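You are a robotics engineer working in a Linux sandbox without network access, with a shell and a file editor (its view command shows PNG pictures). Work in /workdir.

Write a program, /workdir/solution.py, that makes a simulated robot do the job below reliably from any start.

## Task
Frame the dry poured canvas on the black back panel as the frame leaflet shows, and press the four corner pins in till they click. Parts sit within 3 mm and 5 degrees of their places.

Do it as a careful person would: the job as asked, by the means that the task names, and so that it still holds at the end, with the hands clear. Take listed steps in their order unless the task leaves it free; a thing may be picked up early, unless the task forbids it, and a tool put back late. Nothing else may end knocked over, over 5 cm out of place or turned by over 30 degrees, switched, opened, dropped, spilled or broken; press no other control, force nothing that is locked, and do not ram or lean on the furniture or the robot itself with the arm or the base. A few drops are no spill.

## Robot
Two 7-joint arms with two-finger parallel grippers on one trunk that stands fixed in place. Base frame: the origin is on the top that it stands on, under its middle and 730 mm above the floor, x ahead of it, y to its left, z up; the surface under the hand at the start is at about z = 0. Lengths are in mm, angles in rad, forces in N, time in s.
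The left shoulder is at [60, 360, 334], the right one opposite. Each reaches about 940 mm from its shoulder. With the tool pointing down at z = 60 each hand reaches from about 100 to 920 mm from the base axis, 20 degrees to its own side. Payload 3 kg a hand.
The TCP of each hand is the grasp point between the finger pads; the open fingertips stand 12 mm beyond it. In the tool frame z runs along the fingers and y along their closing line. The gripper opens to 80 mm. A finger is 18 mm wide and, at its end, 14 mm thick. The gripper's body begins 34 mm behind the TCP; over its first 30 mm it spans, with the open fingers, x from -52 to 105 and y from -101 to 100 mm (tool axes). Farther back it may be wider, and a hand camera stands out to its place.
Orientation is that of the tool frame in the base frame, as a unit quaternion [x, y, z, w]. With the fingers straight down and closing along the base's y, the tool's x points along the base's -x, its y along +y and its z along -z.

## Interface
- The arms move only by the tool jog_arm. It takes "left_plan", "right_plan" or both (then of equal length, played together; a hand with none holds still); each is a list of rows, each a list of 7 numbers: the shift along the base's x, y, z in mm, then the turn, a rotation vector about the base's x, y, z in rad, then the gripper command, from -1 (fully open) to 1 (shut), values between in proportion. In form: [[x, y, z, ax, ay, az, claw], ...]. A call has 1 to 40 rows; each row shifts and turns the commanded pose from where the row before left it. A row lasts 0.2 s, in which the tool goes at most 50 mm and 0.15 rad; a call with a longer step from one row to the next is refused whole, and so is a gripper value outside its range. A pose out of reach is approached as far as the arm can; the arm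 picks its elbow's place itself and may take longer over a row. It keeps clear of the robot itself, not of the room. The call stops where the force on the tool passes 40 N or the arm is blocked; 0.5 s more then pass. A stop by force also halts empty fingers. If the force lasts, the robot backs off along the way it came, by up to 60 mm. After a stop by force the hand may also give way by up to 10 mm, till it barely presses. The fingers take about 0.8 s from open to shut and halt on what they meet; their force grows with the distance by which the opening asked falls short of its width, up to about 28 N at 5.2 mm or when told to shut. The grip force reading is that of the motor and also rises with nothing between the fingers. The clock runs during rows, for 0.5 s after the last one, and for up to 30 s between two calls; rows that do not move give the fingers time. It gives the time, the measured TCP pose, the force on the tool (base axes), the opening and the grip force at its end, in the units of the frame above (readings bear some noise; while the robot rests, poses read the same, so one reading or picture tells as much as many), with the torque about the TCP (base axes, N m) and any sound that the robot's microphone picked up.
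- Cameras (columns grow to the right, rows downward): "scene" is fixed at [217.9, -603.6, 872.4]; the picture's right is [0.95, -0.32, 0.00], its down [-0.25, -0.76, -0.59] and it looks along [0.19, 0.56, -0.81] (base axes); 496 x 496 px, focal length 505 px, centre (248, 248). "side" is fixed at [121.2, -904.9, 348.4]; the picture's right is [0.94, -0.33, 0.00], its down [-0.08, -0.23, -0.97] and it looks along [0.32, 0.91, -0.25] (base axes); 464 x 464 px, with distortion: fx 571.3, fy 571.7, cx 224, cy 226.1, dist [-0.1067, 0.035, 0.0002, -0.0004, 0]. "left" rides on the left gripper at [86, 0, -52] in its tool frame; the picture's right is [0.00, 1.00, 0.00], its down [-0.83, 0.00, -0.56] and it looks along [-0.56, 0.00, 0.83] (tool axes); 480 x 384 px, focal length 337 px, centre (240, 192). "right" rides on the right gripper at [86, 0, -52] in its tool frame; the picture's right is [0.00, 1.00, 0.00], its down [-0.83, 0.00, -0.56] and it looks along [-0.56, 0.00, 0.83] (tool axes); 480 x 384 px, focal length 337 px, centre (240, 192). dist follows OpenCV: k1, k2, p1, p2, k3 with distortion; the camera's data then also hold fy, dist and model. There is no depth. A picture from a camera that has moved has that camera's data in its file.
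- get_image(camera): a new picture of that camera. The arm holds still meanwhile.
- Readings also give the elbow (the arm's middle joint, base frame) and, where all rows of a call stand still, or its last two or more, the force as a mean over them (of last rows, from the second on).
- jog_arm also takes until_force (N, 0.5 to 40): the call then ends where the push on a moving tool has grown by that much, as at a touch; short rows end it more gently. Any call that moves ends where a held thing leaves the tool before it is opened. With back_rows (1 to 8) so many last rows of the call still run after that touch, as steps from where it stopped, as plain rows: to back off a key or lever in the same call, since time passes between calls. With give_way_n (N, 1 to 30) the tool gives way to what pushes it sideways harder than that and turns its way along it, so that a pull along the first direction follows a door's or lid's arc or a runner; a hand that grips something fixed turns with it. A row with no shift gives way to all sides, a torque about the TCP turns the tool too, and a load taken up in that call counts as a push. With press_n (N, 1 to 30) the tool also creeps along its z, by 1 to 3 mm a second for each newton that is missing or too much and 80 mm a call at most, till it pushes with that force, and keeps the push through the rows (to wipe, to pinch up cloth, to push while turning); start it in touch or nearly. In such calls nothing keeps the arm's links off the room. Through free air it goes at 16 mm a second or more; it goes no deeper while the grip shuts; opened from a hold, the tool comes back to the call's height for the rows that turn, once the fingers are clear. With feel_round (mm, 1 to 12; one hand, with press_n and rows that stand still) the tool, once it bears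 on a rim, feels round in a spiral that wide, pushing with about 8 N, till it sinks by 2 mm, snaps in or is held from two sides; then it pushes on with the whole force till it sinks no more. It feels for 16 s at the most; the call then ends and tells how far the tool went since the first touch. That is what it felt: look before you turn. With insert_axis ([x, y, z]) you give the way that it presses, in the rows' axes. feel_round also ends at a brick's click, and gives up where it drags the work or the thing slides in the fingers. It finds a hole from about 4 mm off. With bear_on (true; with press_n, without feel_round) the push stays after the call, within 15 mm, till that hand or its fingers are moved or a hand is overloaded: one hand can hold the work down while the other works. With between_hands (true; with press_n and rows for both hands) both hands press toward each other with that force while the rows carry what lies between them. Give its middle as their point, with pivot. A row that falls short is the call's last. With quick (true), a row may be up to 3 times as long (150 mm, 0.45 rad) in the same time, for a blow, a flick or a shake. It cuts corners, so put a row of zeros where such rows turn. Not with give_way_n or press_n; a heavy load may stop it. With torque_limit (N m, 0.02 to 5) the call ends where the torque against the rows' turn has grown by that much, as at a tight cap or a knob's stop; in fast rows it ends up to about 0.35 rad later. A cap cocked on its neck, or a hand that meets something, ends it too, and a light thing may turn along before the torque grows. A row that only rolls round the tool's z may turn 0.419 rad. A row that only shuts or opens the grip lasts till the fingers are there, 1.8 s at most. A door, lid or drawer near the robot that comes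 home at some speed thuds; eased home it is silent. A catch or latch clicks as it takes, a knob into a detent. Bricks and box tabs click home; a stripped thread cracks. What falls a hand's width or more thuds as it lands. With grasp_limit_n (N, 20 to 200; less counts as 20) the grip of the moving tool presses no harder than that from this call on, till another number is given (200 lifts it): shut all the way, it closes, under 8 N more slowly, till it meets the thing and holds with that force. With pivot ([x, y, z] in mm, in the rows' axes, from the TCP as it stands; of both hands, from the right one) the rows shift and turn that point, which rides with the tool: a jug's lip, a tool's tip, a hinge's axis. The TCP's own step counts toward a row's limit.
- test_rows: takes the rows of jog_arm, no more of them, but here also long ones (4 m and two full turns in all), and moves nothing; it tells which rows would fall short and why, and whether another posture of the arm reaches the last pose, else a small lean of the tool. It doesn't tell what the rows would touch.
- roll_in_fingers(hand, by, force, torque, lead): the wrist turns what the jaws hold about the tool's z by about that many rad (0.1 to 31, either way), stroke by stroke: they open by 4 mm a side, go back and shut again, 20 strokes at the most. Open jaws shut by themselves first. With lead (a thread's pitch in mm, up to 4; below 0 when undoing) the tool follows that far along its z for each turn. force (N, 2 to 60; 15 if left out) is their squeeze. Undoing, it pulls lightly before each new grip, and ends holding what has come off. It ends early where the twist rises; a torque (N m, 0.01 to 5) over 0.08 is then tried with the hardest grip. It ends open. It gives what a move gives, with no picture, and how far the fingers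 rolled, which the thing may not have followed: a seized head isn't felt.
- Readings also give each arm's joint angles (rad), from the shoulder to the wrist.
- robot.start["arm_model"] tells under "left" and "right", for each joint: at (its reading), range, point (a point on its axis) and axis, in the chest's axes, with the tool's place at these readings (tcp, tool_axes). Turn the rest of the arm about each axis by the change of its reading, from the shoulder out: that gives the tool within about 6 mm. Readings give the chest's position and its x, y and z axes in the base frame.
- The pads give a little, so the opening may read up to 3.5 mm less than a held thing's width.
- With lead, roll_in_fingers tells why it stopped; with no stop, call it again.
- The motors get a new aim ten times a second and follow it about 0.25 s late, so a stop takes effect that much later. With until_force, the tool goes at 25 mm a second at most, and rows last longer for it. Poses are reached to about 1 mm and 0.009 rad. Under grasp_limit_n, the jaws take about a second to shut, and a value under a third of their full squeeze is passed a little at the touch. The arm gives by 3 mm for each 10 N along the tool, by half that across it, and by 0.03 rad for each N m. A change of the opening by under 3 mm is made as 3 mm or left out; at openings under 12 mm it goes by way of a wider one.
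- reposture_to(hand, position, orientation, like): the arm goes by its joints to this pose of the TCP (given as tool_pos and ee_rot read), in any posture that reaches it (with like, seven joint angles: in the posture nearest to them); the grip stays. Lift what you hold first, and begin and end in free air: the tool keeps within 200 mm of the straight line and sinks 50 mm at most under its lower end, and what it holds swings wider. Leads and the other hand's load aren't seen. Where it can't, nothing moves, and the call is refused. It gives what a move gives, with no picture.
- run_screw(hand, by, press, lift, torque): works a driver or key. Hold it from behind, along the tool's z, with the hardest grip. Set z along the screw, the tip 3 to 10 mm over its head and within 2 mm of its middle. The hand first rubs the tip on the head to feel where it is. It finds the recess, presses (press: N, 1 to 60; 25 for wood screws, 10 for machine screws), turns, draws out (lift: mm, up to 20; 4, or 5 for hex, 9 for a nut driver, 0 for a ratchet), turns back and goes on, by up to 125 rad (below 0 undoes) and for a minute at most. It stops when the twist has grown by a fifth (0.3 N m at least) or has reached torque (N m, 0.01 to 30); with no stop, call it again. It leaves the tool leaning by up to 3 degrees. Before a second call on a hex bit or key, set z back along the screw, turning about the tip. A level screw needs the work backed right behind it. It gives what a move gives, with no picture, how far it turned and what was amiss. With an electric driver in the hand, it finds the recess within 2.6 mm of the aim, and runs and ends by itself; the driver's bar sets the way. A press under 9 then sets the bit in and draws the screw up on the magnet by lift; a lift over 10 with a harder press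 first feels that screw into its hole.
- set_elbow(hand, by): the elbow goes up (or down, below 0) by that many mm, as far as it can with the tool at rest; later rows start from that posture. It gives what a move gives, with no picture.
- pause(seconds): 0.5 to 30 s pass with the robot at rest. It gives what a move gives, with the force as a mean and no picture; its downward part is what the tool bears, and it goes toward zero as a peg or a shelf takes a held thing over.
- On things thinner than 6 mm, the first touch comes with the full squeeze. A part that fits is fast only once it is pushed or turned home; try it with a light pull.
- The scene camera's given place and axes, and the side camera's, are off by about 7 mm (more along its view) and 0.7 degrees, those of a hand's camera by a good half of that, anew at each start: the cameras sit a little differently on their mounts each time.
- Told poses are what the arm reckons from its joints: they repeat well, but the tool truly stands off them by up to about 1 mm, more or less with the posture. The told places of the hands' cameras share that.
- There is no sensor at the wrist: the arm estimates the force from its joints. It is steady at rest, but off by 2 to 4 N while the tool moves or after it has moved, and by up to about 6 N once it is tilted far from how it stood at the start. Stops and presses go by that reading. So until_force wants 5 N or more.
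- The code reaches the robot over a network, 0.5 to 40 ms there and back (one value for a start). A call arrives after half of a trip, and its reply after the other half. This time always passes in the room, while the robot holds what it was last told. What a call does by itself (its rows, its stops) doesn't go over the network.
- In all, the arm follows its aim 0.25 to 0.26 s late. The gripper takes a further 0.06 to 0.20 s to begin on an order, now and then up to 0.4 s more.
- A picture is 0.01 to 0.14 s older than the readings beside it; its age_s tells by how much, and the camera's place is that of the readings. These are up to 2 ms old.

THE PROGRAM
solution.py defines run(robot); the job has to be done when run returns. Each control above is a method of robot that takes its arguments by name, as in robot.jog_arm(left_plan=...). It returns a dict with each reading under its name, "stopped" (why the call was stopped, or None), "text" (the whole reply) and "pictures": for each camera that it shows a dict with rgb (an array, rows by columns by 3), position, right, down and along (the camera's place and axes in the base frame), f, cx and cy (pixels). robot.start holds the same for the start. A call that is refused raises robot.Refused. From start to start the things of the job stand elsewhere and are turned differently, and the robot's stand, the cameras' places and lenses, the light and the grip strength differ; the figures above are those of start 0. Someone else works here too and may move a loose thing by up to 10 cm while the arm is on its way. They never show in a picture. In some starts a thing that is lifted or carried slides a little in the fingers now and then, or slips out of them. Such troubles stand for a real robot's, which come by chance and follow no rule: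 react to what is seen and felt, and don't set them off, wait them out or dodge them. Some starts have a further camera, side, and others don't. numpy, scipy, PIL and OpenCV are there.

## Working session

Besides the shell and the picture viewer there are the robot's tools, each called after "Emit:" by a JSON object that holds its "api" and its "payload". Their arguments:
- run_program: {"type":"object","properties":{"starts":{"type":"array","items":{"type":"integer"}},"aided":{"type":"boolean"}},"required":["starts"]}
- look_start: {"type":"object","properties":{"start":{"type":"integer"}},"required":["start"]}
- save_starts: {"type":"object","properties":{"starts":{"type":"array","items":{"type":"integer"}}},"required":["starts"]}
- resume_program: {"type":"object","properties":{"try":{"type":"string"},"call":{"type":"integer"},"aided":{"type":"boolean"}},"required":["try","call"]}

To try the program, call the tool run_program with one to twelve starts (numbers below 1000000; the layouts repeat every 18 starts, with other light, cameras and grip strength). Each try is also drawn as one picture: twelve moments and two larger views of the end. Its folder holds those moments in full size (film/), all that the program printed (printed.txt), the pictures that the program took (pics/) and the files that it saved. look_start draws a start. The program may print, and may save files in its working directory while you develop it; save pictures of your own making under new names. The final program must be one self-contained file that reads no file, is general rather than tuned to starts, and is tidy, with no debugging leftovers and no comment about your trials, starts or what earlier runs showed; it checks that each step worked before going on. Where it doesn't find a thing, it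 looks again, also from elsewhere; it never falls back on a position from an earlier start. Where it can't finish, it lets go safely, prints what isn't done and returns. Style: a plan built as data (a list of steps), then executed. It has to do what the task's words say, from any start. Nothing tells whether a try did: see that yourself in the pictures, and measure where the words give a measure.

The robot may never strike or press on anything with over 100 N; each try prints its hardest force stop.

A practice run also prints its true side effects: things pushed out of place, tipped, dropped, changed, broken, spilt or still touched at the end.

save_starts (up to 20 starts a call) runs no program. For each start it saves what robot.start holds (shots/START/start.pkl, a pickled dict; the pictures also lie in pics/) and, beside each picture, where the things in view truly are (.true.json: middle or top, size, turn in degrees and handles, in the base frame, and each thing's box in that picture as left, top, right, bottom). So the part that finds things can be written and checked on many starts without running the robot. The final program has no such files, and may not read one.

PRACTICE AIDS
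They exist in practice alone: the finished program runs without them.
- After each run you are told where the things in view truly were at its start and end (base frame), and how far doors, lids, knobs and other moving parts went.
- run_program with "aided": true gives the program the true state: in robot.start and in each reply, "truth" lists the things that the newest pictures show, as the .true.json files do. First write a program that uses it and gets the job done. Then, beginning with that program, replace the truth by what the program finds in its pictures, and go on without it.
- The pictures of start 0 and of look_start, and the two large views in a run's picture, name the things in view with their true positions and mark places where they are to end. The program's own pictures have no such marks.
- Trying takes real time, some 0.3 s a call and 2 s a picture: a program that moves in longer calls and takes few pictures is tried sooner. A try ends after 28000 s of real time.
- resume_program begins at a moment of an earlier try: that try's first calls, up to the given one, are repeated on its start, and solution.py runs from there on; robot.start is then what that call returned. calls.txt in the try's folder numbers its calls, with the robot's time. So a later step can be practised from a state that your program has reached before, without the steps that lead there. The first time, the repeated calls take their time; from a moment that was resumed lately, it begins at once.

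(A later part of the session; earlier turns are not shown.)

```bash
cd /workdir; cat src/b_vision.py src/d_find.py
```

```text
# ---------------------------------------------------------------------------------------------
# Shapes, pictures, and the fit of a shape's outline to pictures.
# ---------------------------------------------------------------------------------------------

class Shape:
    """A rigid thing: the boxes it fills, its straight edges and its round pieces along z."""

    def __init__(self, name, boxes, colour=None, long_axis=0, rounding=0.3):
        self.name, self.boxes, self.colour = name, boxes, colour
        self.long_axis, self.rounding = long_axis, rounding
        self.edges, self.lathes, self.rings = np.zeros((0, 4, 3)), [], []
        corners = np.array([apply(B, s * half) for B, half in boxes for s in (-1, 1)])
        self.size = np.ptp(corners, axis=0)
        self.core = np.concatenate([apply(B, lattice(np.maximum(half - 3, 0), max(half) / 5))
                                    for B, half in boxes])
        self.skin = skin(boxes, max(8, max(self.size) / 25))

    def add_edge(self, start, way, normal_a, normal_b, spacing):
        length = np.linalg.norm(way)
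        if length > 5:
            shares = np.linspace(1.5, length - 1.5, max(2, int(length / spacing))) / length
            rows = [(start + s * way, way / length, normal_a, normal_b) for s in shares]
            self.edges = np.concatenate([self.edges, rows])

    def add_prism(self, outline, half_width, y=0.0, spacing=4.0):
        """Adds an anticlockwise (x, z) outline that is drawn out along y."""
        corners = np.array([(x, y, z) for x, z in outline], float)
        ways = np.roll(corners, -1, 0) - corners
        normals = unit(ways[:, [2, 1, 0]] * [1, 0, -1])
        side = np.array([0, 1.0, 0])
        for k, corner in enumerate(corners):
            for s in (-side, side):
                self.add_edge(corner + half_width * s, ways[k], normals[k], s, spacing)
            if ways[k] @ normals[k - 1] < 0:
                self.add_edge(corner - half_width * side, 2 * half_width * side, normals[k - 1],
                              normals[k], spacing if half_width > 20 else spacing / 2)
        return self

    def add_blocks(self, boxes, spacing=4.0):
        for B, (a, b, c) in boxes:
            x, y, z = B[:3, 3]
            self.add_prism([(x - a, z - c), (x + a, z - c), (x + a, z + c), (x - a, z + c)], b, y, spacing)
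        return self

    def outline(self, eye):
        """Points on the edges that face the eye, and the edges' directions, in the own frame."""
        at, way, normal_a, normal_b = self.edges.transpose(1, 0, 2)
        sight = unit(eye - at)
        seen = np.maximum((sight * normal_a).sum(1), (sight * normal_b).sum(1)) > 0.03
        pieces = [(at[seen], way[seen])]
        pieces += [piece for lathe in self.lathes for piece in lathe_outline(eye, *lathe)]
        for centre, radius, facing in self.rings:
            if unit(eye - centre)[2] * facing > 0.4:
                out, along = circle(12)
                pieces.append((centre + radius * out, along))
        at, way = (np.concatenate(column) for column in zip(*pieces))
        seen = ~hidden(eye, at, self.boxes, -self.rounding)
        return at[seen], way[seen]


def lattice(half, spacing):
    """Points that fill a box about the origin."""
    lines = [np.linspace(-h, h, math.ceil(2 * h / spacing) + 1) for h in half]
    return np.stack(np.meshgrid(*lines), -1).reshape(-1, len(half))


def skin(boxes, spacing):
    """Points on the faces of the boxes."""
    clouds = []
    for B, half in boxes:
        points = lattice(half, spacing)
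        clouds.append(apply(B, points[(abs(points) > half - 1e-6).any(1)]))
    return np.concatenate(clouds)


def circle(count):
    a = np.arange(count) * 2 * np.pi / count
    return np.c_[np.cos(a), np.sin(a), 0 * a], np.c_[-np.sin(a), np.cos(a), 0 * a]


def lathe_outline(eye, foot, profile, spacing=1.5):
    """The outline of a round piece, given from below as (radius, height) pairs."""
    eye = eye - foot
    away, bearing = math.hypot(eye[0], eye[1]), math.atan2(eye[1], eye[0])
    profile = np.array(profile, float)
    ways = np.diff(profile, axis=0)
    normals = unit(ways[:, ::-1] * [1, -1])
    for (r, z), way, normal in zip(profile, ways, normals):
        length = np.linalg.norm(way)
        if normal[0] > 0.5 and length > 1.5:
            cosine = (normal[0] * r + normal[1] * (z - eye[2])) / (normal[0] * max(away, 1e-6))
            if abs(cosine) < 0.98:
                count = max(2, int(length / spacing))
                radius, height = (np.outer((np.arange(count) + 0.5) / count, way) + (r, z)).T
                for a in (bearing - math.acos(cosine), bearing + math.acos(cosine)):
                    out = np.array([math.cos(a), math.sin(a), 0])
                    yield (foot + np.outer(radius, out) + np.outer(height, UP),
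                           np.tile((way[0] * out + way[1] * UP) / length, (count, 1)))
    for k in range(1, len(ways)):
        r, z = profile[k]
        if ways[k] @ normals[k - 1] < 0:
            out, along = circle(max(12, int(2 * np.pi * r / spacing)))
            sight = unit(eye - r * out - z * UP)
            before, after = ((sight * (n[0] * out + n[1] * UP)).sum(1) for n in normals[k - 1:k + 1])
            rim = before * after < 0
            yield foot + r * out[rim] + z * UP, along[rim]


def tints(rgb):
    """The logarithms of red and of blue over green."""
    return np.log((rgb[..., [0, 2]] + 3) / (rgb[..., 1:2] + 3))


# Each colour is told by its tints, taken against those of the wooden board, and its lightness.

def white(red, blue, light):
    return ramp(np.hypot(red + 0.09, (blue - 0.2) / 2), 0.09, 0.05) * ramp(light, 0.3, 0.5)


def brown(red, blue, light):
    return ramp(red + 0.45 * blue, 0.03, 0.08) * ramp(blue, 0.25, 0.15) * ramp(light, 0.05, 0.12)


def brass(red, blue, light):
    return ramp(red + 0.45 * blue, -0.025, -0.08) * ramp(red, -0.06, -0.01) * ramp(light, 0.05, 0.12)


def painted(red, blue, light):
    return np.maximum(ramp(blue, 0.3, 0.45), ramp(red, -0.18, -0.28)) * ramp(light, 0.1, 0.2)


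def black(red, blue, light):
    return ramp(light, 0.75, 0.55)


class View:
    """A picture with the pose of its camera (x right, y down, z along the view)."""

    def __init__(self, picture, lens, blinds):
        self.rgb = np.asarray(picture["rgb"])[..., :3].astype(np.float32)
        self.smooth = cv2.GaussianBlur(self.rgb, (0, 0), 0.7)
        axes = np.array([picture["right"], picture["down"], picture["along"]], float).T
        self.told = pose(Rotation.from_matrix(axes).as_matrix(), picture["position"])
        self.f, self.centre = picture["f"], np.array([picture["cx"], picture["cy"]]) - 0.5
        self.size = np.array(self.rgb.shape[1::-1])
        self.lens, self.blinds, self.layers = lens, list(blinds), {}

    @property
    def camera(self):
        return self.told @ self.lens.error

    @property
    def eye(self):
        return self.camera[:3, 3]

    def mask(self, colour):
        """How surely each pixel has that colour."""
        if colour not in self.layers:
            red, blue = np.moveaxis(tints(self.smooth) - self.lens.board_tints, -1, 0)
            grey = self.smooth.mean(2)
            self.layers[colour] = colour(red, blue, grey / np.percentile(grey, 70)).astype(np.float32)
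        return self.layers[colour]

    def slopes(self, colour):
        """The picture's gradients. Brass shines, so its edges are taken from its yellowness."""
        key = "yellowness" if colour is brass else "rgb"
        if key not in self.layers:
            image = self.smooth
            if colour is brass:
                yellowness = np.clip(1 - (image[..., 2] + 4) / (image[..., 0] + 4), 0, 0.8)
                image = np.dstack([200 * yellowness, 0.3 * image.mean(2), 20 * self.mask(brass)])
            self.layers[key] = [cv2.Scharr(image, -1, dx, 1 - dx, scale=1 / 32) for dx in (1, 0)]
        return self.layers[key]

    def project(self, points):
        local = apply(inverse(self.camera), points)
        return self.f * local[..., :2] / np.maximum(local[..., 2:], 1) + self.centre

    def shows(self, points, boxes=()):
        pixels = self.project(points)
        seen = ((pixels >= 3) & (pixels <= self.size - 4)).all(1)
        seen[seen] = ~hidden(self.eye, points[seen], self.blinds + list(boxes))
        return seen

    def drawn(self, shape, T, boxes=()):
        """The visible outline of a shape at pose T: points, their pixels and normals in the
        picture, and which of them lie on lengthwise edges."""
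        at, way = shape.outline(apply(inverse(T), self.eye))
        at = apply(T, at)
        seen = self.shows(at, boxes)
        at, way = at[seen], way[seen]
        pixels = self.project(at)
        normals = unit(self.project(at + 0.1 * way @ T[:3, :3].T) - pixels)[:, ::-1] * [1, -1]
        return at, pixels, normals, abs(way[:, shape.long_axis]) > 0.99

    def nearest_edges(self, pixels, normals, reach, colour):
        """How far along each normal the best edge lies, in pixels, and how strong it is."""
        steps = np.arange(-math.ceil(2 * reach) - 1, math.ceil(2 * reach) + 2) / 2
        alongs = normals[:, ::-1] * [1, -1]
        grid = (pixels[:, None, None] + steps[:, None, None] * normals[:, None, None]
                + np.array([-1.2, 0, 1.2])[:, None] * alongs[:, None, None]).reshape(len(pixels), -1, 2)
        gx, gy = (sampled(g, grid).reshape(len(pixels), -1, 3, 3).mean(2) for g in self.slopes(colour))
        nx, ny = normals.T[:, :, None, None]
        strength = np.linalg.norm(gx * nx + gy * ny, axis=2)
        skew = np.linalg.norm(gy * nx - gx * ny, axis=2)[:, 1:-1]
        low, mid, high = strength[:, :-2], strength[:, 1:-1], strength[:, 2:]
        clean = np.where((mid >= low) & (mid > high), np.maximum(mid - skew, 0), 0)
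        best = (np.sqrt(clean) * np.exp(-0.5 * (steps[1:-1] / reach) ** 2)).argmax(1)
        low, mid, high, clean = (a[np.arange(len(pixels)), best] for a in (low, mid, high, clean))
        fine = (low - high) / np.minimum(low - 2 * mid + high, -1e-6) / 4
        return steps[1:-1][best] + np.clip(fine, -0.25, 0.25), clean

    def edge_equations(self, shape, T, reach, boxes=(), drift=(0, 0)):
        """Outline points, their pixels per mm of shift, their misfits with weights, their normals
        and which of them lie on lengthwise edges, with the outline moved by drift pixels."""
        at, pixels, normals, lengthwise = self.drawn(shape, T, boxes)
        if not len(at):
            return at, at, np.zeros(0), np.zeros(0), normals, lengthwise
        misfit, strength = self.nearest_edges(pixels + drift, normals, reach, shape.colour)
        local = apply(inverse(self.camera), at)
        depth = local[:, 2:]
        slope = np.c_[normals, -(normals * local[:, :2]).sum(1, keepdims=True) / depth] * self.f / depth
        weight = ramp(strength, 1, 7) / (1 + (misfit / (0.3 * reach)) ** 2)
        return at, slope @ self.camera[:3, :3].T, misfit, weight, normals, lengthwise


def sampled(image, pixels):
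    """An image's values at a grid of pixels."""
    return cv2.remap(image, pixels.astype(np.float32), None, cv2.INTER_LINEAR,
                     borderMode=cv2.BORDER_REPLICATE)


def motion_rows(at, slope, T):
    """Pixels per unit of a twist in the frame T."""
    local = slope @ T[:3, :3]
    return np.c_[local, np.cross(apply(inverse(T), at), local)]


def stiffness(spread):
    return 1 / (np.array(spread, float) * [1, 1, 1, *[np.pi / 180] * 3] + 1e-6) ** 2


def colour_share(shape, T, views, boxes=()):
    """How much of a shape at pose T has its colour in the views, and how much of it they show."""
    core, values = apply(T, shape.core), []
    shown = np.zeros(len(core), bool)
    for view in views:
        seen = view.shows(core, boxes)
        shown |= seen
        if seen.any():
            values += list(sampled(view.mask(shape.colour), view.project(core[seen])[None])[0])
    return (float(np.mean(values)) if values else 0.0), float(shown.mean())


def footing(shape, T, floor):
    """How far a shape hovers over the floor (below 0: sinks into it), and the point that tells."""
    points = apply(T, shape.skin)
    over_low, over_high = (points[:, 2] - floor.under(points, margin) for margin in (-2, 2))
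    k = over_low.argmin() if over_low.min() < 0 else over_high.argmin()
    return min(over_low.min(), max(over_high.min(), 0)), points[k]


def fit(shape, T, views, spread, boxes=(), reaches=(6, 4, 3, 2, 1.5), floor=None):
    """Moves a shape onto the edges in the views, and onto the floor if one is given. Spread is the
    doubt about T along its own axes, in mm and degrees; the views may disagree by a pixel or two.
    Gives a score from 0 to 1 for how well the views bear it out, and the pose."""
    first, drifts = T, np.zeros((len(views), 2))
    prior = np.r_[stiffness(spread), np.full(drifts.size, 5.0 if len(views) > 1 else 1e6)]
    for reach in reaches:
        found = [view.edge_equations(shape, T, reach, boxes, drift) for view, drift in zip(views, drifts)]
        at, slope, misfit, weight, normals, lengthwise = zip(*found)
        at, slope, misfit, weight, lengthwise = map(np.concatenate, (at, slope, misfit, weight, lengthwise))
        if len(at) < 12:
            return 0.0, T
        rows = np.c_[motion_rows(at, slope, T), block_diag(*normals)]
        normal = rows.T * weight @ rows + np.diag(prior)
        pull = rows.T @ (weight * misfit) - prior * np.r_[untwist(inverse(first) @ T), drifts.ravel()]
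        if floor:
            gap, point = footing(shape, T, floor)
            (row,) = motion_rows(point[None], UP[None], T)
            normal[:6, :6] += 6 * np.outer(row, row)
            pull[:6] -= 6 * row * gap
        step = np.linalg.solve(normal, pull)
        T, drifts = T @ twist(step[:6]), drifts + step[6:].reshape(-1, 2)
    on_edge = (abs(misfit) < 1) & (weight > 0.08)
    score = math.sqrt(math.prod((on_edge[k].sum() + 1) / (k.sum() + 4) for k in (lengthwise, ~lengthwise)))
    if shape.colour:
        score *= ramp(colour_share(shape, T, views, boxes)[0], 0.1, 0.4 if shape.colour is painted else 0.75)
    if floor:
        score *= ramp(abs(footing(shape, T, floor)[0]), 10, 1.5)
    return float(score), T


def best_fit(guesses, views, spread, boxes=(), reaches=(8, 5, 3), floor=None):
    """Tries (shape, pose) guesses and refines the likeliest. Gives (score, pose, shape)."""
    tried = sorted(((*fit(shape, T, views, spread, boxes, reaches, floor), shape) for shape, T in guesses),
                   key=lambda t: -t[0])
    return max(((*fit(shape, T, views, spread, boxes, floor=floor), shape) for _, T, shape in tried[:3]),
               key=lambda t: t[0])


def rectangles(views, colour, size, z, cell, count, boxes=()):
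    """Looks for level rectangles of one colour at about height z. Gives their poses, best first."""
    eyes = np.array([view.eye for view in views])
    axes = np.array([view.camera[:3, 2] for view in views])
    aims = eyes[:, :2] + axes[:, :2] * (z - eyes[:, 2:]) / np.minimum(axes[:, 2:], -0.5)
    middle = (aims.min(0) + aims.max(0)) / 2
    half = int((np.linalg.norm(aims - middle, axis=1) + 0.85 * (eyes[:, 2] - z)).max() / cell)
    flat = lattice((half, half), 1).reshape(2 * half + 1, -1, 2) * cell + middle
    ground = np.dstack([flat, np.full(flat.shape[:2], z)])
    sums = np.zeros((*flat.shape[:2], 4), np.float32)
    for view in views:
        pixels = view.project(ground)
        coarse = view.shows(ground[::3, ::3].reshape(-1, 3), boxes).reshape(len(ground[::3]), -1)
        seen = np.kron(coarse, np.ones((3, 3), bool))[:len(flat), :len(flat)]
        image = sampled(view.smooth, pixels)
        gx, gy = (cv2.Scharr(image, -1, dx, 1 - dx, scale=1 / 32) for dx in (1, 0))
        energy = (gx * gx + gy * gy).sum(2) + 30
        sums += seen[..., None] * np.dstack([(gy * gy - gx * gx).sum(2) / energy, -2 * (gx * gy).sum(2) / energy,
                                             sampled(view.mask(colour), pixels), np.ones_like(energy)])
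    features = sums[..., :3] / np.maximum(sums[..., 3:], 1)
    length, width = (int(s / cell / 2) for s in size)
    best = np.zeros((*flat.shape[:2], 2), np.float32)
    for yaw in np.arange(0, 90 if length == width else 180, 500 / size[0]):
        spin = cv2.getRotationMatrix2D((half, half), yaw, 1)
        cosine, sine, filled = cv2.split(cv2.warpAffine(features, spin, features.shape[:2]))
        along = cosine * math.cos(math.radians(2 * yaw)) + sine * math.sin(math.radians(2 * yaw))
        sides = cv2.blur(cv2.dilate(np.maximum(along, 0), np.ones((3, 1))), (2 * length + 1, 1))
        ends = cv2.blur(cv2.dilate(np.maximum(-along, 0), np.ones((1, 5))), (1, 2 * width + 1))
        score = (np.sqrt(np.maximum(np.roll(sides, width, 0) * np.roll(sides, -width, 0), 0))
                 * (0.6 + np.roll(ends, length, 1) + np.roll(ends, -length, 1))
                 * cv2.blur(filled, (2 * length + 1, 2 * width - 1)) ** 2)
        score = cv2.warpAffine(score, spin, score.shape, flags=cv2.WARP_INVERSE_MAP)
        better = score > best[..., 0]
        best[better, 0], best[better, 1] = score[better], yaw
    found = []
    while len(found) < count and best[..., 0].max() > 0.03:
        peak = np.unravel_index(best[..., 0].argmax(), flat.shape[:2])
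        found.append(shift(*ground[peak]) @ turn("z", best[peak][1]))
        near = (abs(apply(inverse(found[-1]), ground)[..., :2]) < np.multiply(size, 0.3) + (0, 4)).all(2)
        best[near] = 0
    return found


# ---------------------------------------------------------------------------------------------
# Finding things in pictures.
# ---------------------------------------------------------------------------------------------

class Lens:
    """How a hand's camera sits off its told pose, and the tints it gives the wooden board."""

    def __init__(self):
        self.error, self.board_tints = np.eye(4), np.zeros(2)


class Part:
    def __init__(self, shape, T):
        self.shape, self.T, self.seated = shape, T, False

    @property
    def place(self):
        return self.T[:3, 3]

    @property
    def boxes(self):
        return placed(self.T, self.shape.boxes)


LEVEL = (20, 20, 0, 0, 0, 5)
FREE = (8, 8, 8, 12, 12, 12)
SEARCHED = np.array([(-310, 270), (-480, 480)])


def within(point, ranges):
    return ((ranges[:, 0] < point) & (point < ranges[:, 1])).all()


def find_panel(view):
    """The bench's frame, roughly, or None if the picture does not show the back panel."""
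    guesses = [(PANEL, shift(*T[:2, 3]) @ turn("z", (heading(T[:3, 0]) + 45) % 90 - 45))
               for T in rectangles([view], black, (200, 200), PANEL_TOP, 3, 3)]
    if guesses:
        score, T, _ = best_fit(guesses, [view], (20, 20, 5, 1, 1, 5))
        if score > 0.45:
            return shift(*T[:2, 3]) @ turn("z", heading(T[:3, 0]))
    return None


def calibrate(views, bench):
    """Finds the panel's pose and the cameras' mounting errors together, from views of the panel.
    Gives the bench's frame and how well the worst view bears it out."""
    lenses = list(dict.fromkeys(view.lens for view in views))
    spreads = [(40, 40, 40, 6, 6, 6)] * len(lenses) + [(1e3, 1e3, 0, 0, 0, 100)]
    prior = np.diag(np.concatenate([stiffness(spread) for spread in spreads]))
    for reach in (30, 24, 18, 14, 10, 7, 5, 4, 3, 2, 2, 1.5):
        normal, pull = prior * (reach / 2) ** 2, np.zeros(len(prior))
        for view in views:
            at, slope, misfit, weight, *_ = view.edge_equations(
                SLAB if reach > 6 else PANEL, bench, reach, placed(bench, STOPS))
            rows, k = np.zeros((len(at), len(prior))), 6 * lenses.index(view.lens)
            rows[:, k:k + 6], rows[:, -6:] = -motion_rows(at, slope, view.camera), motion_rows(at, slope, bench)
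            normal += rows.T * weight @ rows
            pull += rows.T @ (weight * misfit)
        steps = np.linalg.solve(normal, pull).reshape(-1, 6)
        for lens, step in zip(lenses, steps):
            lens.error = lens.error @ twist(step)
        bench = bench @ twist(steps[-1])
    wood = apply(bench, [(x, y, BOARD_TOP) for x in (-135, -120, 120, 135) for y in range(-100, 101, 10)])
    for lens in lenses:
        colours = [sampled(view.smooth, view.project(wood)[None])[0][view.shows(wood)]
                   for view in views if view.lens is lens]
        lens.board_tints = np.median(tints(np.concatenate(colours)), 0)
    return bench, min(fit(PANEL, bench, [view], (1, 1, 0, 0, 0, 0.3), placed(bench, STOPS), (2, 1.5))[0]
                      for view in views)


def find_leaflet(views, bench):
    """The leaflet's pose beyond the board, or None."""
    guesses = sorted((bench @ shift(x, y) for x in range(145, 260, 6) for y in range(-160, 161, 7)),
                     key=lambda T: -math.prod(colour_share(LEAFLET, T, views)))
    score, T, _ = best_fit([(LEAFLET, T) for T in guesses[:8]], views, LEVEL)
    return T if score > 0.4 else None


def moved_to_height(T, eye, z):
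    """The pose at height z that looks like T from the eye."""
    return pose(T[:3, :3], eye + (T[:3, 3] - eye) * (z - eye[2]) / (T[2, 3] - eye[2]))


def lying_bars(shapes, top, eye, floor):
    """The ways in which bars may lie if their upper face looks like the rectangle at top."""
    length = shapes[0].size[0]
    outline = apply(top, np.c_[lattice((length / 2, 10), 10), np.zeros(3 * (math.ceil(length / 10) + 1))])
    low, high = np.percentile(floor.under(outline), [15, 85])
    stances = [(high, np.eye(4))]
    if high - low > 4:
        stances += [(low, np.eye(4))] + [((low + high) / 2 + 2, turn("x", 13 * s)) for s in BOTH]
    for shape, (foot, lean) in itertools.product(shapes, stances):
        for roll in (0, 90, -90):
            if roll == 0 or (lean[2, 2] == 1 and shape is not UPPER_RAIL):
                height = shape.size[2] if roll == 0 else shape.size[1]
                T = moved_to_height(top, eye, foot + height) @ lean @ shift(z=-height / 2) @ turn("x", roll)
                yield from ((shape, T @ shift(x)) for x in ((0,) if shape is not LOWER_RAIL else (-18, 0, 18)))


def lying_pins(top, eye, floor):
    """The ways in which a pin may lie if it looks like the rectangle at top."""
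    floors = floor.under(apply(top, [(-20, 0, 0), (0, 0, 0), (20, 0, 0)]))
    low, high = floors.min(), min(floors.max(), floors.min() + 12)
    stances = [(low + 5, 83)]
    if high - low > 4:
        stances += [(high + 5, 83), (high, 65), (high + 1, 103), (high + 5, 117)]
    for (z, tilt), yaw in itertools.product(stances, (0, 180)):
        yield PIN, moved_to_height(top, eye, z) @ turn("z", yaw) @ turn("y", tilt)


def overlap(a, b):
    """How much of the one part's core lies within the other part."""
    return inside(apply(a.T, a.shape.core), b.boxes, 2).mean()


def settled(guesses, views, boxes, floor):
    """The best fit of the guesses, also tried farther along its length, as (score, part)."""
    _, T, shape = best_fit(guesses, views, FREE, boxes, floor=floor)
    along = 0.5 * np.eye(3)[shape.long_axis] * math.sqrt(shape.size[shape.long_axis])
    guesses = [(shape, T @ shift(*k * along)) for k in range(-3, 4)]
    if shape is PIN:
        guesses += [(PIN, T @ turn("y", 180))]
    score, T, _ = best_fit(guesses, views, FREE, boxes, (5, 3), floor)
    return score, Part(shape, upright(shape, T))


def upright(shape, T):
    """The same pose of a pin, spun so that its y axis is level and its x axis points down."""
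    if shape is not PIN or abs(T[2, 2]) > 0.999:
        return T
    across = unit(np.cross(UP, T[:3, 2]))
    return pose(np.c_[np.cross(across, T[:3, 2]), across, T[:3, 2]], T[:3, 3])


def sighted(shapes, count, views, bench, boxes, floor, known=()):
    """Up to count things in the views that look like these like-coloured shapes and are not
    among the known parts, as (score, part) pairs, best first."""
    shape = shapes[0]
    if shape is PIN:
        ranked = [[(top, view) for top in rectangles([view], brass, (46, 6), 15, 1, count + 3, boxes)] for view in views]
        tops = [top for rank in itertools.zip_longest(*ranked) for top in rank if top]
    else:
        z = 58 if shape is CANVAS else 7 + shape.size[2]
        tops = [(top, min(views, key=lambda view: np.linalg.norm(view.eye - top[:3, 3])))
                for top in rectangles(views, shape.colour, shape.size[:2], z, 2, 2 * count + 6, boxes)]
    found = []
    if shape is PIN:
        standing = [fit(PIN, bench @ socket, views, (1, 1, 1, 1, 1, 0), boxes) for socket in HOLDER_SOCKETS]
        found = distinct([(score, Part(PIN, T)) for score, T in standing], known)
    for top, view in tops:
        sure = [part for score, part in found if score > 0.68]
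        if len(sure) >= count:
            break
        if (not within(apply(inverse(bench), top[:3, 3])[:2], SEARCHED)
                or hidden(view.eye, top[None, :3, 3], [b for part in [*sure, *known] for b in part.boxes], 3)[0]):
            continue
        if shape is PIN:
            guesses = lying_pins(top, view.eye, floor)
        elif shape is CANVAS:
            guesses = [(CANVAS, moved_to_height(top, view.eye, z) @ shift(z=-8.5)) for z in (59, 47, 32)]
        else:
            guesses = lying_bars(shapes, top, view.eye, floor)
        spine = apply(top, np.outer(np.linspace(-0.4, 0.4, 7), (shape.size[shape.long_axis], 0, 0)))
        near = sorted(views, key=lambda v: np.linalg.norm(v.eye - top[:3, 3]))
        near = [v for v in near if v.shows(spine).sum() > 2][:3]
        if near:
            found = distinct([*found, settled(list(guesses), near, boxes, floor)], known)
    return found[:count]


def distinct(found, known):
    """The best of those (score, part) pairs that claim the same place."""
    kept = []
    for score, part in sorted(found, key=lambda f: -f[0]):
        if score > 0.3 and not any(overlap(part, other) > 0.25 for other in [*known, *(p for _, p in kept)]):
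            kept.append((score, part))
    return kept
```

```bash
cd /workdir; cat src/e_arm.py src/f_room.py src/g_shop.py
```

```text
# ---------------------------------------------------------------------------------------------
# The arms.
# ---------------------------------------------------------------------------------------------

class Trouble(Exception):
    """Something did not go as planned."""


class Chain:
    """An arm's joints: where a posture puts them, and which upright posture gives a tool pose."""

    def __init__(self, model, chest):
        self.points, self.axes = np.array(model["point"]) + chest, unit(np.array(model["axis"]))
        self.at, self.sense = np.array(model["at"]), model["axis"][0][2]
        self.low, self.high = np.array(model["range"]).T + [[0.09], [-0.09]]
        self.tool = pose(np.array(model["tool_axes"]).T, np.add(model["tcp"], chest))
        self.shoulder = self.points[0]

    def forward(self, angles):
        """The tool's poses, the joints' points and their axes for many postures."""
        R, place = np.tile(np.eye(3), (len(angles), 1, 1)), np.zeros((len(angles), 3))
        points, axes = [], []
        for point, axis, angle in zip(self.points, self.axes, (angles - self.at).T[..., None, None]):
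            points.append(R @ point + place)
            axes.append(R @ axis)
            K = np.cross(np.eye(3), axis)
            R = R @ (np.eye(3) + np.sin(angle) * K + (1 - np.cos(angle)) * (K @ K))
            place = points[-1] - R @ point
        return poses_of(R, place) @ self.tool, np.stack(points, 1), np.stack(axes, 1)

    def bearing(self, poses):
        away = poses[..., :3, 3] - 200 * poses[..., :3, 2] - self.shoulder
        return np.arctan2(away[..., 1], away[..., 0])

    def solve(self, poses):
        """Postures with the elbow up for many tool poses, and which of them reach their pose."""
        angles = np.tile([0, 0.3, 0, 2.2, 0, 0.7, 0], (len(poses), 1))
        angles[:, 0] = self.sense * self.bearing(poses)
        middle = (self.low[6] + self.high[6]) / 2
        roll = angles[:, 0] - self.sense * yaw_and_lean(poses)[0]
        angles[:, 6] = middle + np.radians(wrapped(np.degrees(roll - middle)))
        upright = np.array([0, 0, 25.0, 0, 0, 0, 0])
        for _ in range(24):
            tools, points, axes = self.forward(angles)
            spin = Rotation.from_matrix(poses[:, :3, :3] @ tools[:, :3, :3].transpose(0, 2, 1)).as_rotvec()
            error = np.c_[poses[:, :3, 3] - tools[:, :3, 3], 200 * spin]
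            slopes = np.concatenate([np.cross(axes, tools[:, None, :3, 3] - points), 200 * axes], 2)
            excess = angles - np.clip(angles, self.low, self.high)
            bound = 1e6 * (excess != 0)
            normal = slopes @ slopes.transpose(0, 2, 1) + (bound + upright + 30)[:, None] * np.eye(7)
            pull = slopes @ error[..., None] - (bound * excess + upright * angles)[..., None]
            step = np.linalg.solve(normal, pull)[..., 0]
            angles += step / np.maximum(abs(step).max(1, keepdims=True) / 0.35, 1)
        plain = (abs(angles[:, 2]) < 0.4) & (abs(angles[:, 4]) < 0.7 + 2 * np.clip(angles[:, 5], 0, 0.7))
        return angles, plain & (abs(error).max(1) < 0.7) & (abs(excess).max(1) < 0.01)


def poses_of(rotations, places):
    T = np.tile(np.eye(4), (len(rotations), 1, 1))
    T[:, :3, :3], T[:, :3, 3] = rotations, places
    return T


def yaw_and_lean(poses):
    """Splits tool poses into a turn about the vertical and then a lean off it (rad)."""
    along = poses[:, :3, 2]
    lean = unit(np.cross(-UP, along)) * np.arccos(np.clip(-along[:, 2:], -1, 1))
    back = -Rotation.from_rotvec(-lean).apply(np.array(poses[:, :3, 0]))
    return np.arctan2(back[:, 1], back[:, 0]), lean


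def tool_pose(place, yaw=0.0, pitch=0.0):
    """At yaw 0 the camera is on the robot's side of the fingers; pitch leans the hand off it."""
    return shift(*place) @ turn("z", yaw) @ turn("y", pitch) @ DOWN


def looking_at(target, distance, yaw, pitch):
    """The tool pose that has the target in the middle of its camera's picture."""
    T = tool_pose(target, yaw, pitch)
    return T @ shift(*-CAMERA_PLACE - distance * turn("y", -CAMERA_LEAN)[:3, 2])


class Arm:
    """One arm with its gripper and camera. Aim is the pose it was last told to hold."""

    def __init__(self, robot, readings, name, side):
        self.robot, self.readings, self.name, self.side = robot, readings, name, side
        self.chain = Chain(readings["arm_model"][name], np.array(readings["chest position"]))
        self.rest = tool_pose((480, 400 * side, 600))
        self.lens, self.aim, self.gap = Lens(), self.T, FULL_OPENING
        self.load, self.hold = None, None

    def reading(self, key):
        return np.array(self.readings[f"{self.name}_{key}"], float)

    @property
    def T(self):
        return pose(Rotation.from_quat(self.reading("ee_rot")).as_matrix(), self.reading("tool_pos"))

    @property
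    def opening(self):
        return float(self.reading("gripper_width"))

    def look(self):
        picture = self.robot.get_image(camera=self.name)["pictures"][self.name]
        return View(picture, self.lens, finger_blinds(self.T, self.opening))

    def move(self, *poses, speed=35, **options):
        return drive({self: poses}, speed, **options)

    def touch(self, goal, force, speed=2):
        """Moves towards the goal till something pushes back. Tells whether something did."""
        return self.move(goal, speed=speed, until_force=force)

    def set_gap(self, gap):
        self.gap = gap
        self.move(*[self.aim] * 3)

    def reaches(self, *poses):
        """Whether the robot says that it can go through these poses from where it is."""
        rows = rows_through({self: poses}, 150, 0.6)[self]
        return len(rows) <= MOST_ROWS and "fall short" not in self.robot.test_rows(**{f"{self.name}_plan": rows})["text"]

    def straighten(self):
        """Brings the elbow back up over the arm where it has wandered. For free air only."""
        (angles,), (reached,) = self.chain.solve(self.aim[None])
        if reached and abs(angles - self.reading("joint angles")).max() > 0.3:
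            try:
                self.readings.update(self.robot.reposture_to(
                    hand=self.name, position=self.aim[:3, 3].tolist(), like=angles.tolist(),
                    orientation=Rotation.from_matrix(self.aim[:3, :3]).as_quat().tolist()))
            except self.robot.Refused:
                return
            self.aim = self.T


MOST_ROWS = 40


def rows_through(paths, speed, spin=0.13):
    """Rows that take each arm through its poses, in step, at so many mm and rad a row."""
    rows, last = {arm: [] for arm in paths}, [arm.aim for arm in paths]
    for poses in zip(*paths.values()):
        steps = np.array([step_between(A, B) for A, B in zip(last, poses)])
        count = int((np.linalg.norm(steps.reshape(-1, 2, 3), axis=2) / (speed, spin)).max()) + 1
        for arm, step in zip(paths, steps):
            rows[arm] += [[*(step / count).tolist(), 1 - 2 * arm.gap / FULL_OPENING]] * count
        last = poses
    return rows


def drive(paths, speed, **options):
    """Takes one arm or both through their poses. Tells whether a touch that was asked for ended
    the move; any other stop, or falling short, is trouble."""
    rows, first = rows_through(paths, speed, min(0.13, 0.01 * speed)), next(iter(paths))
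    for k in range(0, len(rows[first]), MOST_ROWS):
        reply = first.robot.jog_arm(**{f"{arm.name}_plan": rows[arm][k:k + MOST_ROWS] for arm in paths}, **options)
        first.readings.update(reply)
        if reply["stopped"]:
            break
    misses = {arm: step_between(poses[-1], arm.T) for arm, poses in paths.items()}
    short = any(np.linalg.norm(miss[:3]) > 8 or np.linalg.norm(miss[3:]) > 0.08 for miss in misses.values())
    for arm, miss in misses.items():
        free = not options and np.linalg.norm(miss[:3]) < 1.5 and arm.gap > 0
        arm.aim = arm.T if reply["stopped"] or short else stepped(paths[arm][-1], 0.2 * free * miss)
    if reply["stopped"] and "until_force" in options:
        return True
    if reply["stopped"] or short and "press_n" not in options:
        raise Trouble(f"the {first.name} arm stopped short ({reply['stopped'] or 'out of reach'})")
    return False


# ---------------------------------------------------------------------------------------------
# Keeping clear of things.
# ---------------------------------------------------------------------------------------------

class Relief:
    """The height of whatever stands on the table, on a grid of 1 mm."""

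    CORNER, CELLS = np.array([-100, -750]), np.array([850, 1550])

    def __init__(self, boxes, under=None):
        self.heights = under.heights.copy() if under else np.zeros(self.CELLS, np.float32)
        self.wider = {0: self.heights}
        for B, half in boxes:
            reach = abs(B[:2, :3]) @ half
            (x0, y0), (x1, y1) = self.cells(B[:2, 3] - reach), self.cells(B[:2, 3] + reach) + 1
            x, y = np.ogrid[x0:x1, y0:y1]
            x, y = x + (self.CORNER[0] - B[0, 3]), y + (self.CORNER[1] - B[1, 3])
            top, bottom = np.inf, -np.inf
            for (a, b, c), h in zip(B[:3, :3].T, half):
                c = math.copysign(max(abs(c), 1e-6), c)
                middle = -(a * x + b * y) / c
                top, bottom = np.minimum(top, middle + h / abs(c)), np.maximum(bottom, middle - h / abs(c))
            window = self.heights[x0:x1, y0:y1]
            window[:] = np.maximum(window, np.where(top >= bottom, top + B[2, 3], 0))

    def cells(self, points):
        return np.clip(np.rint(points[..., :2] - self.CORNER), 0, self.CELLS - 1).astype(np.intp)

    def widened(self, margin):
        """The heights with everything made wider by the margin (below 0: narrower)."""
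        if margin not in self.wider:
            step = min(margin, 4)
            disc = np.hypot(*np.ogrid[-abs(step):abs(step) + 1, -abs(step):abs(step) + 1]) <= abs(step) + 0.3
            spread = cv2.dilate if margin > 0 else cv2.erode
            self.wider[margin] = spread(self.widened(margin - step), disc.astype(np.uint8))
        return self.wider[margin]

    def under(self, points, margin=0):
        return self.widened(margin)[tuple(np.moveaxis(self.cells(points), -1, 0))]

    def headroom(self, clouds, *margins):
        """How far each cloud of points stays above everything, widened by each of the margins."""
        cells = self.cells(clouds)
        cells = cells[..., 0] * self.CELLS[1] + cells[..., 1]
        return [(clouds[..., 2] - self.widened(margin).ravel()[cells]).min(-1) for margin in margins]


def clouds_at(poses, points):
    return points @ poses[:, :3, :3].transpose(0, 2, 1) + poses[:, None, :3, 3]


HAND_SKIN = skin(HAND_BOXES, 14)
OPEN_HAND_SKIN = np.concatenate([HAND_SKIN, skin(finger_boxes(0, FULL_OPENING), 12)])
UNDERSIDE = np.concatenate([[-UP], circle(8)[0], unit(circle(8)[0] - UP)])


def link_clouds(chain, angles):
    """Points under the wrist and the forearm in many postures."""
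    _, points, axes = chain.forward(angles)
    wrist, forearm, across = points[:, 4], points[:, 3] - points[:, 4], axes[:, 5]
    centres = [wrist + 60 * s * across for s in (-1, 0, 1)] + [wrist + k * forearm for k in (0.5, 0.8, 1)]
    centres += [wrist + 0.25 * forearm + 45 * s * across for s in BOTH]
    return (np.stack(centres, 1)[:, :, None] + 58 * UNDERSIDE).reshape(len(angles), -1, 3)


def tightness(relief, clouds, least, comfortable):
    """What it costs to be so near to things, given two (sideways, downward) margins in mm."""
    near, far = relief.headroom(clouds, least[0], comfortable[0])
    return np.where(near < least[1], np.inf, ramp(near, comfortable[1], least[1]) + ramp(far, least[1], -2))


def reach_cost(arm, poses, relief):
    """What it costs the arm to hold these poses; infinite where it cannot, or its links touch."""
    angles, reached = arm.chain.solve(poses)
    slack = np.minimum(angles - arm.chain.low, arm.chain.high - angles)[:, [3, 5, 6]].min(1)
    cost = ramp(slack, 0.15, 0) + tightness(relief, link_clouds(arm.chain, angles), (4, 4), (20, 20))
    cost += 2 * ramp(angles[:, 3], 1.2, 0.5) + ramp(-arm.side * poses[:, 1, 3], 0, 500)
    return np.where(reached, cost, np.inf)


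def sweep(arm, goal, least_x):
    """Poses from the hand's aim to the goal that turn the way its wrist can, keep off the arm's
    own column, and do their turning no nearer to the robot than least_x."""
    ends = np.array([arm.aim, goal])
    (last,), _ = arm.chain.solve(goal[None])
    yaws, leans = yaw_and_lean(ends)
    swing = np.diff(arm.chain.bearing(ends))[0] - arm.chain.sense * (last[6] - arm.reading("joint angles")[6])
    yaws[1] += 2 * np.pi * round((swing - yaws[1] + yaws[0]) / (2 * np.pi))
    places = np.maximum(ends[:, :3, 3], (least_x, -np.inf, -np.inf))
    shares = np.linspace(0, 1, 3 + int(max(math.dist(*places) / 40, np.ptp(yaws) / 0.2, math.dist(*leans) / 0.2)))
    yaw, lean, place = (a + np.multiply.outer(shares, b - a) for a, b in (yaws, leans, places))
    away = place[:, :2] - arm.chain.shoulder[:2]
    radii = np.linalg.norm(away, axis=1)
    place[:, :2] += unit(away) * (np.minimum(np.interp(shares, (0, 1), radii[[0, -1]]), 330) - radii).clip(0)[:, None]
    spins = Rotation.from_rotvec(lean) * Rotation.from_rotvec(np.outer(yaw, UP))
    return np.concatenate([ends[:1], poses_of(spins.as_matrix() @ DOWN[:3, :3], place), ends[1:]])


def route(arm, goal, relief):
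    """Poses that lead up from the hand's aim, over everything with room to spare, and down to the goal."""
    points = OPEN_HAND_SKIN
    if arm.load:
        points = np.concatenate([points, apply(arm.hold, arm.load.shape.skin)])
    options = []
    for least_x in (0, 250, 330, 410):
        poses = sweep(arm, goal, least_x)
        near, far = relief.headroom(clouds_at(poses, points), 1, 12)
        from_ends = np.minimum(*(abs(clouds_at(poses, points[::50]) - apply(T, points[::50])).max((1, 2)) for T in poses[[0, -1]]))
        rise = 20 - np.where(from_ends < 30, near, far)
        level = max((poses[:, 2, 3] + rise)[rise > 0], default=0)
        poses[:, 2, 3] = np.maximum(poses[:, 2, 3], level)
        options.append((max(level, 150) + least_x / 8, poses))
    return [*min(options, key=lambda option: option[0])[1], goal]


# ---------------------------------------------------------------------------------------------
# The workshop: the arms, what is known of the bench, and looking about.
# ---------------------------------------------------------------------------------------------

class Shop:
    def __init__(self, robot):
        self.robot, self.readings = robot, dict(robot.start)
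        self.arms = [Arm(robot, self.readings, name, side) for name, side in (("right", -1), ("left", 1))]
        self.right, self.left = self.arms
        self.bench, self.scenery, self.parts = None, [], []
        self.ground = Relief([box((0, 750), (-750, 800), (0, 120)), box((480, 750), (-750, 800), (0, 270))])

    def furnish(self, leaflet_boxes):
        """Builds the relief of all that stays where it is."""
        columns = [b for arm in self.arms for b in placed(shift(*arm.chain.shoulder[:2]), COLUMN)]
        self.scenery = placed(self.bench, FIXTURES + PEG_BOXES) + leaflet_boxes + columns + MAST
        self.ground = Relief(self.scenery + placed(self.bench, LAUNDRY + WALLS))

    def boxes(self, *but):
        """The boxes of the parts that no hand holds, but for some."""
        skipped = [*but, *(arm.load for arm in self.arms)]
        return [b for part in self.parts if part not in skipped for b in part.boxes]

    def relief(self, *but):
        return Relief(self.boxes(*but), self.ground)

    def go(self, arm, goal):
        self.make_way(arm)
        self.travel(arm, goal)

    def make_way(self, arm):
        for other in self.arms:
            if other is not arm and not other.load:
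                self.park(other)

    def travel(self, arm, goal):
        arm.move(*route(arm, goal, self.relief()), speed=30 if arm.load else 45)
        if self.relief().headroom(clouds_at(goal[None], OPEN_HAND_SKIN), 40)[0] > 70:
            arm.straighten()

    def within_reach(self, arm, goal):
        """Whether a hand can be taken to a pose, the other one being out of the way."""
        self.make_way(arm)
        return arm.reaches(*route(arm, goal, self.relief()))

    def park(self, arm):
        if np.linalg.norm(step_between(arm.aim, arm.rest)) > 10:
            self.travel(arm, arm.rest)

    def look(self, arm, T):
        self.go(arm, T)
        return arm.look()

    def nearer_arm(self, place):
        return min(self.arms, key=lambda arm: np.linalg.norm(place - arm.chain.shoulder))

    def free_seats(self, shape):
        taken = [part.place for part in self.parts if part.shape is shape and part.seated]
        return [S for S in self.bench @ np.array(SEATS[shape]) if all(math.dist(S[:3, 3], p) > 20 for p in taken)]

    def seats_before(self, shape):
        """The boxes that the parts will fill which go in before this shape."""
        return [placed(self.bench @ S, earlier.boxes) for earlier in list(SEATS)[:list(SEATS).index(shape)] for S in SEATS[earlier]]

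    def missing(self, shapes):
        return sum(len(SEATS[shape]) for shape in shapes) - sum(part.shape in shapes for part in self.parts)

    def sight_parts(self, views):
        """Adds whatever the views show of the parts that are missing."""
        for shapes in LOOKALIKES:
            if self.missing(shapes):
                boxes = self.scenery + placed(self.bench, LAUNDRY) + self.boxes()
                found = sighted(shapes, self.missing(shapes), views, self.bench, boxes, self.relief(), self.parts)
                for score, part in found:
                    if score > SURE and self.missing([part.shape]):
                        self.parts.append(part)


SURE = 0.55
LOOKALIKES = [[CANVAS], [LOWER_RAIL, UPPER_RAIL], [SPACER], [PIN]]
OVERVIEWS = [(330, 20), (330, -160), (330, 180), (440, 0)]
PANEL_VIEWS = [(50, 20), (0, -5), (0, 34), (-100, 10)]


def survey(shop):
    """Finds the panel, the leaflet and the loose parts, and how the hands' cameras are mounted."""
    for x, y in OVERVIEWS:
        overview = shop.look(shop.right, looking_at((x, y, 0), 440, 0, CAMERA_LEAN))
        shop.bench = find_panel(overview)
        if shop.bench is not None:
            break
    else:
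        raise Trouble("the back panel is not in sight")
    shop.furnish(placed(shop.bench, BEYOND_BOARD))
    of_panel, of_leaflet, of_board = [], [], [overview]
    for arm in shop.arms:
        middle = apply(shop.bench, (0, 0, PANEL_TOP))
        of_panel += [shop.look(arm, looking_at(middle, 240, yaw * arm.side, pitch)) for yaw, pitch in PANEL_VIEWS]
        of_leaflet.append(shop.look(arm, tool_pose(apply(shop.bench, (40, 70 * arm.side, 320)))))
        of_board += [shop.look(arm, looking_at(apply(shop.bench, (0, y * arm.side, 0)), 345, -90 * arm.side, 34))
                     for y in (100, 230, 355)]
    bench, agreement = calibrate(of_panel, shop.bench)
    if agreement < 0.4:
        raise Trouble("the pictures of the back panel do not agree")
    shop.bench = fit(BOARD, bench, of_board, (0, 0, 0, 0, 0, 1), placed(bench, PANEL.boxes))[1]
    leaflet = find_leaflet(of_leaflet, shop.bench)
    shop.furnish(placed(shop.bench, BEYOND_BOARD) if leaflet is None else placed(leaflet, LEAFLET.boxes))
    shop.sight_parts(of_board + of_leaflet)
```

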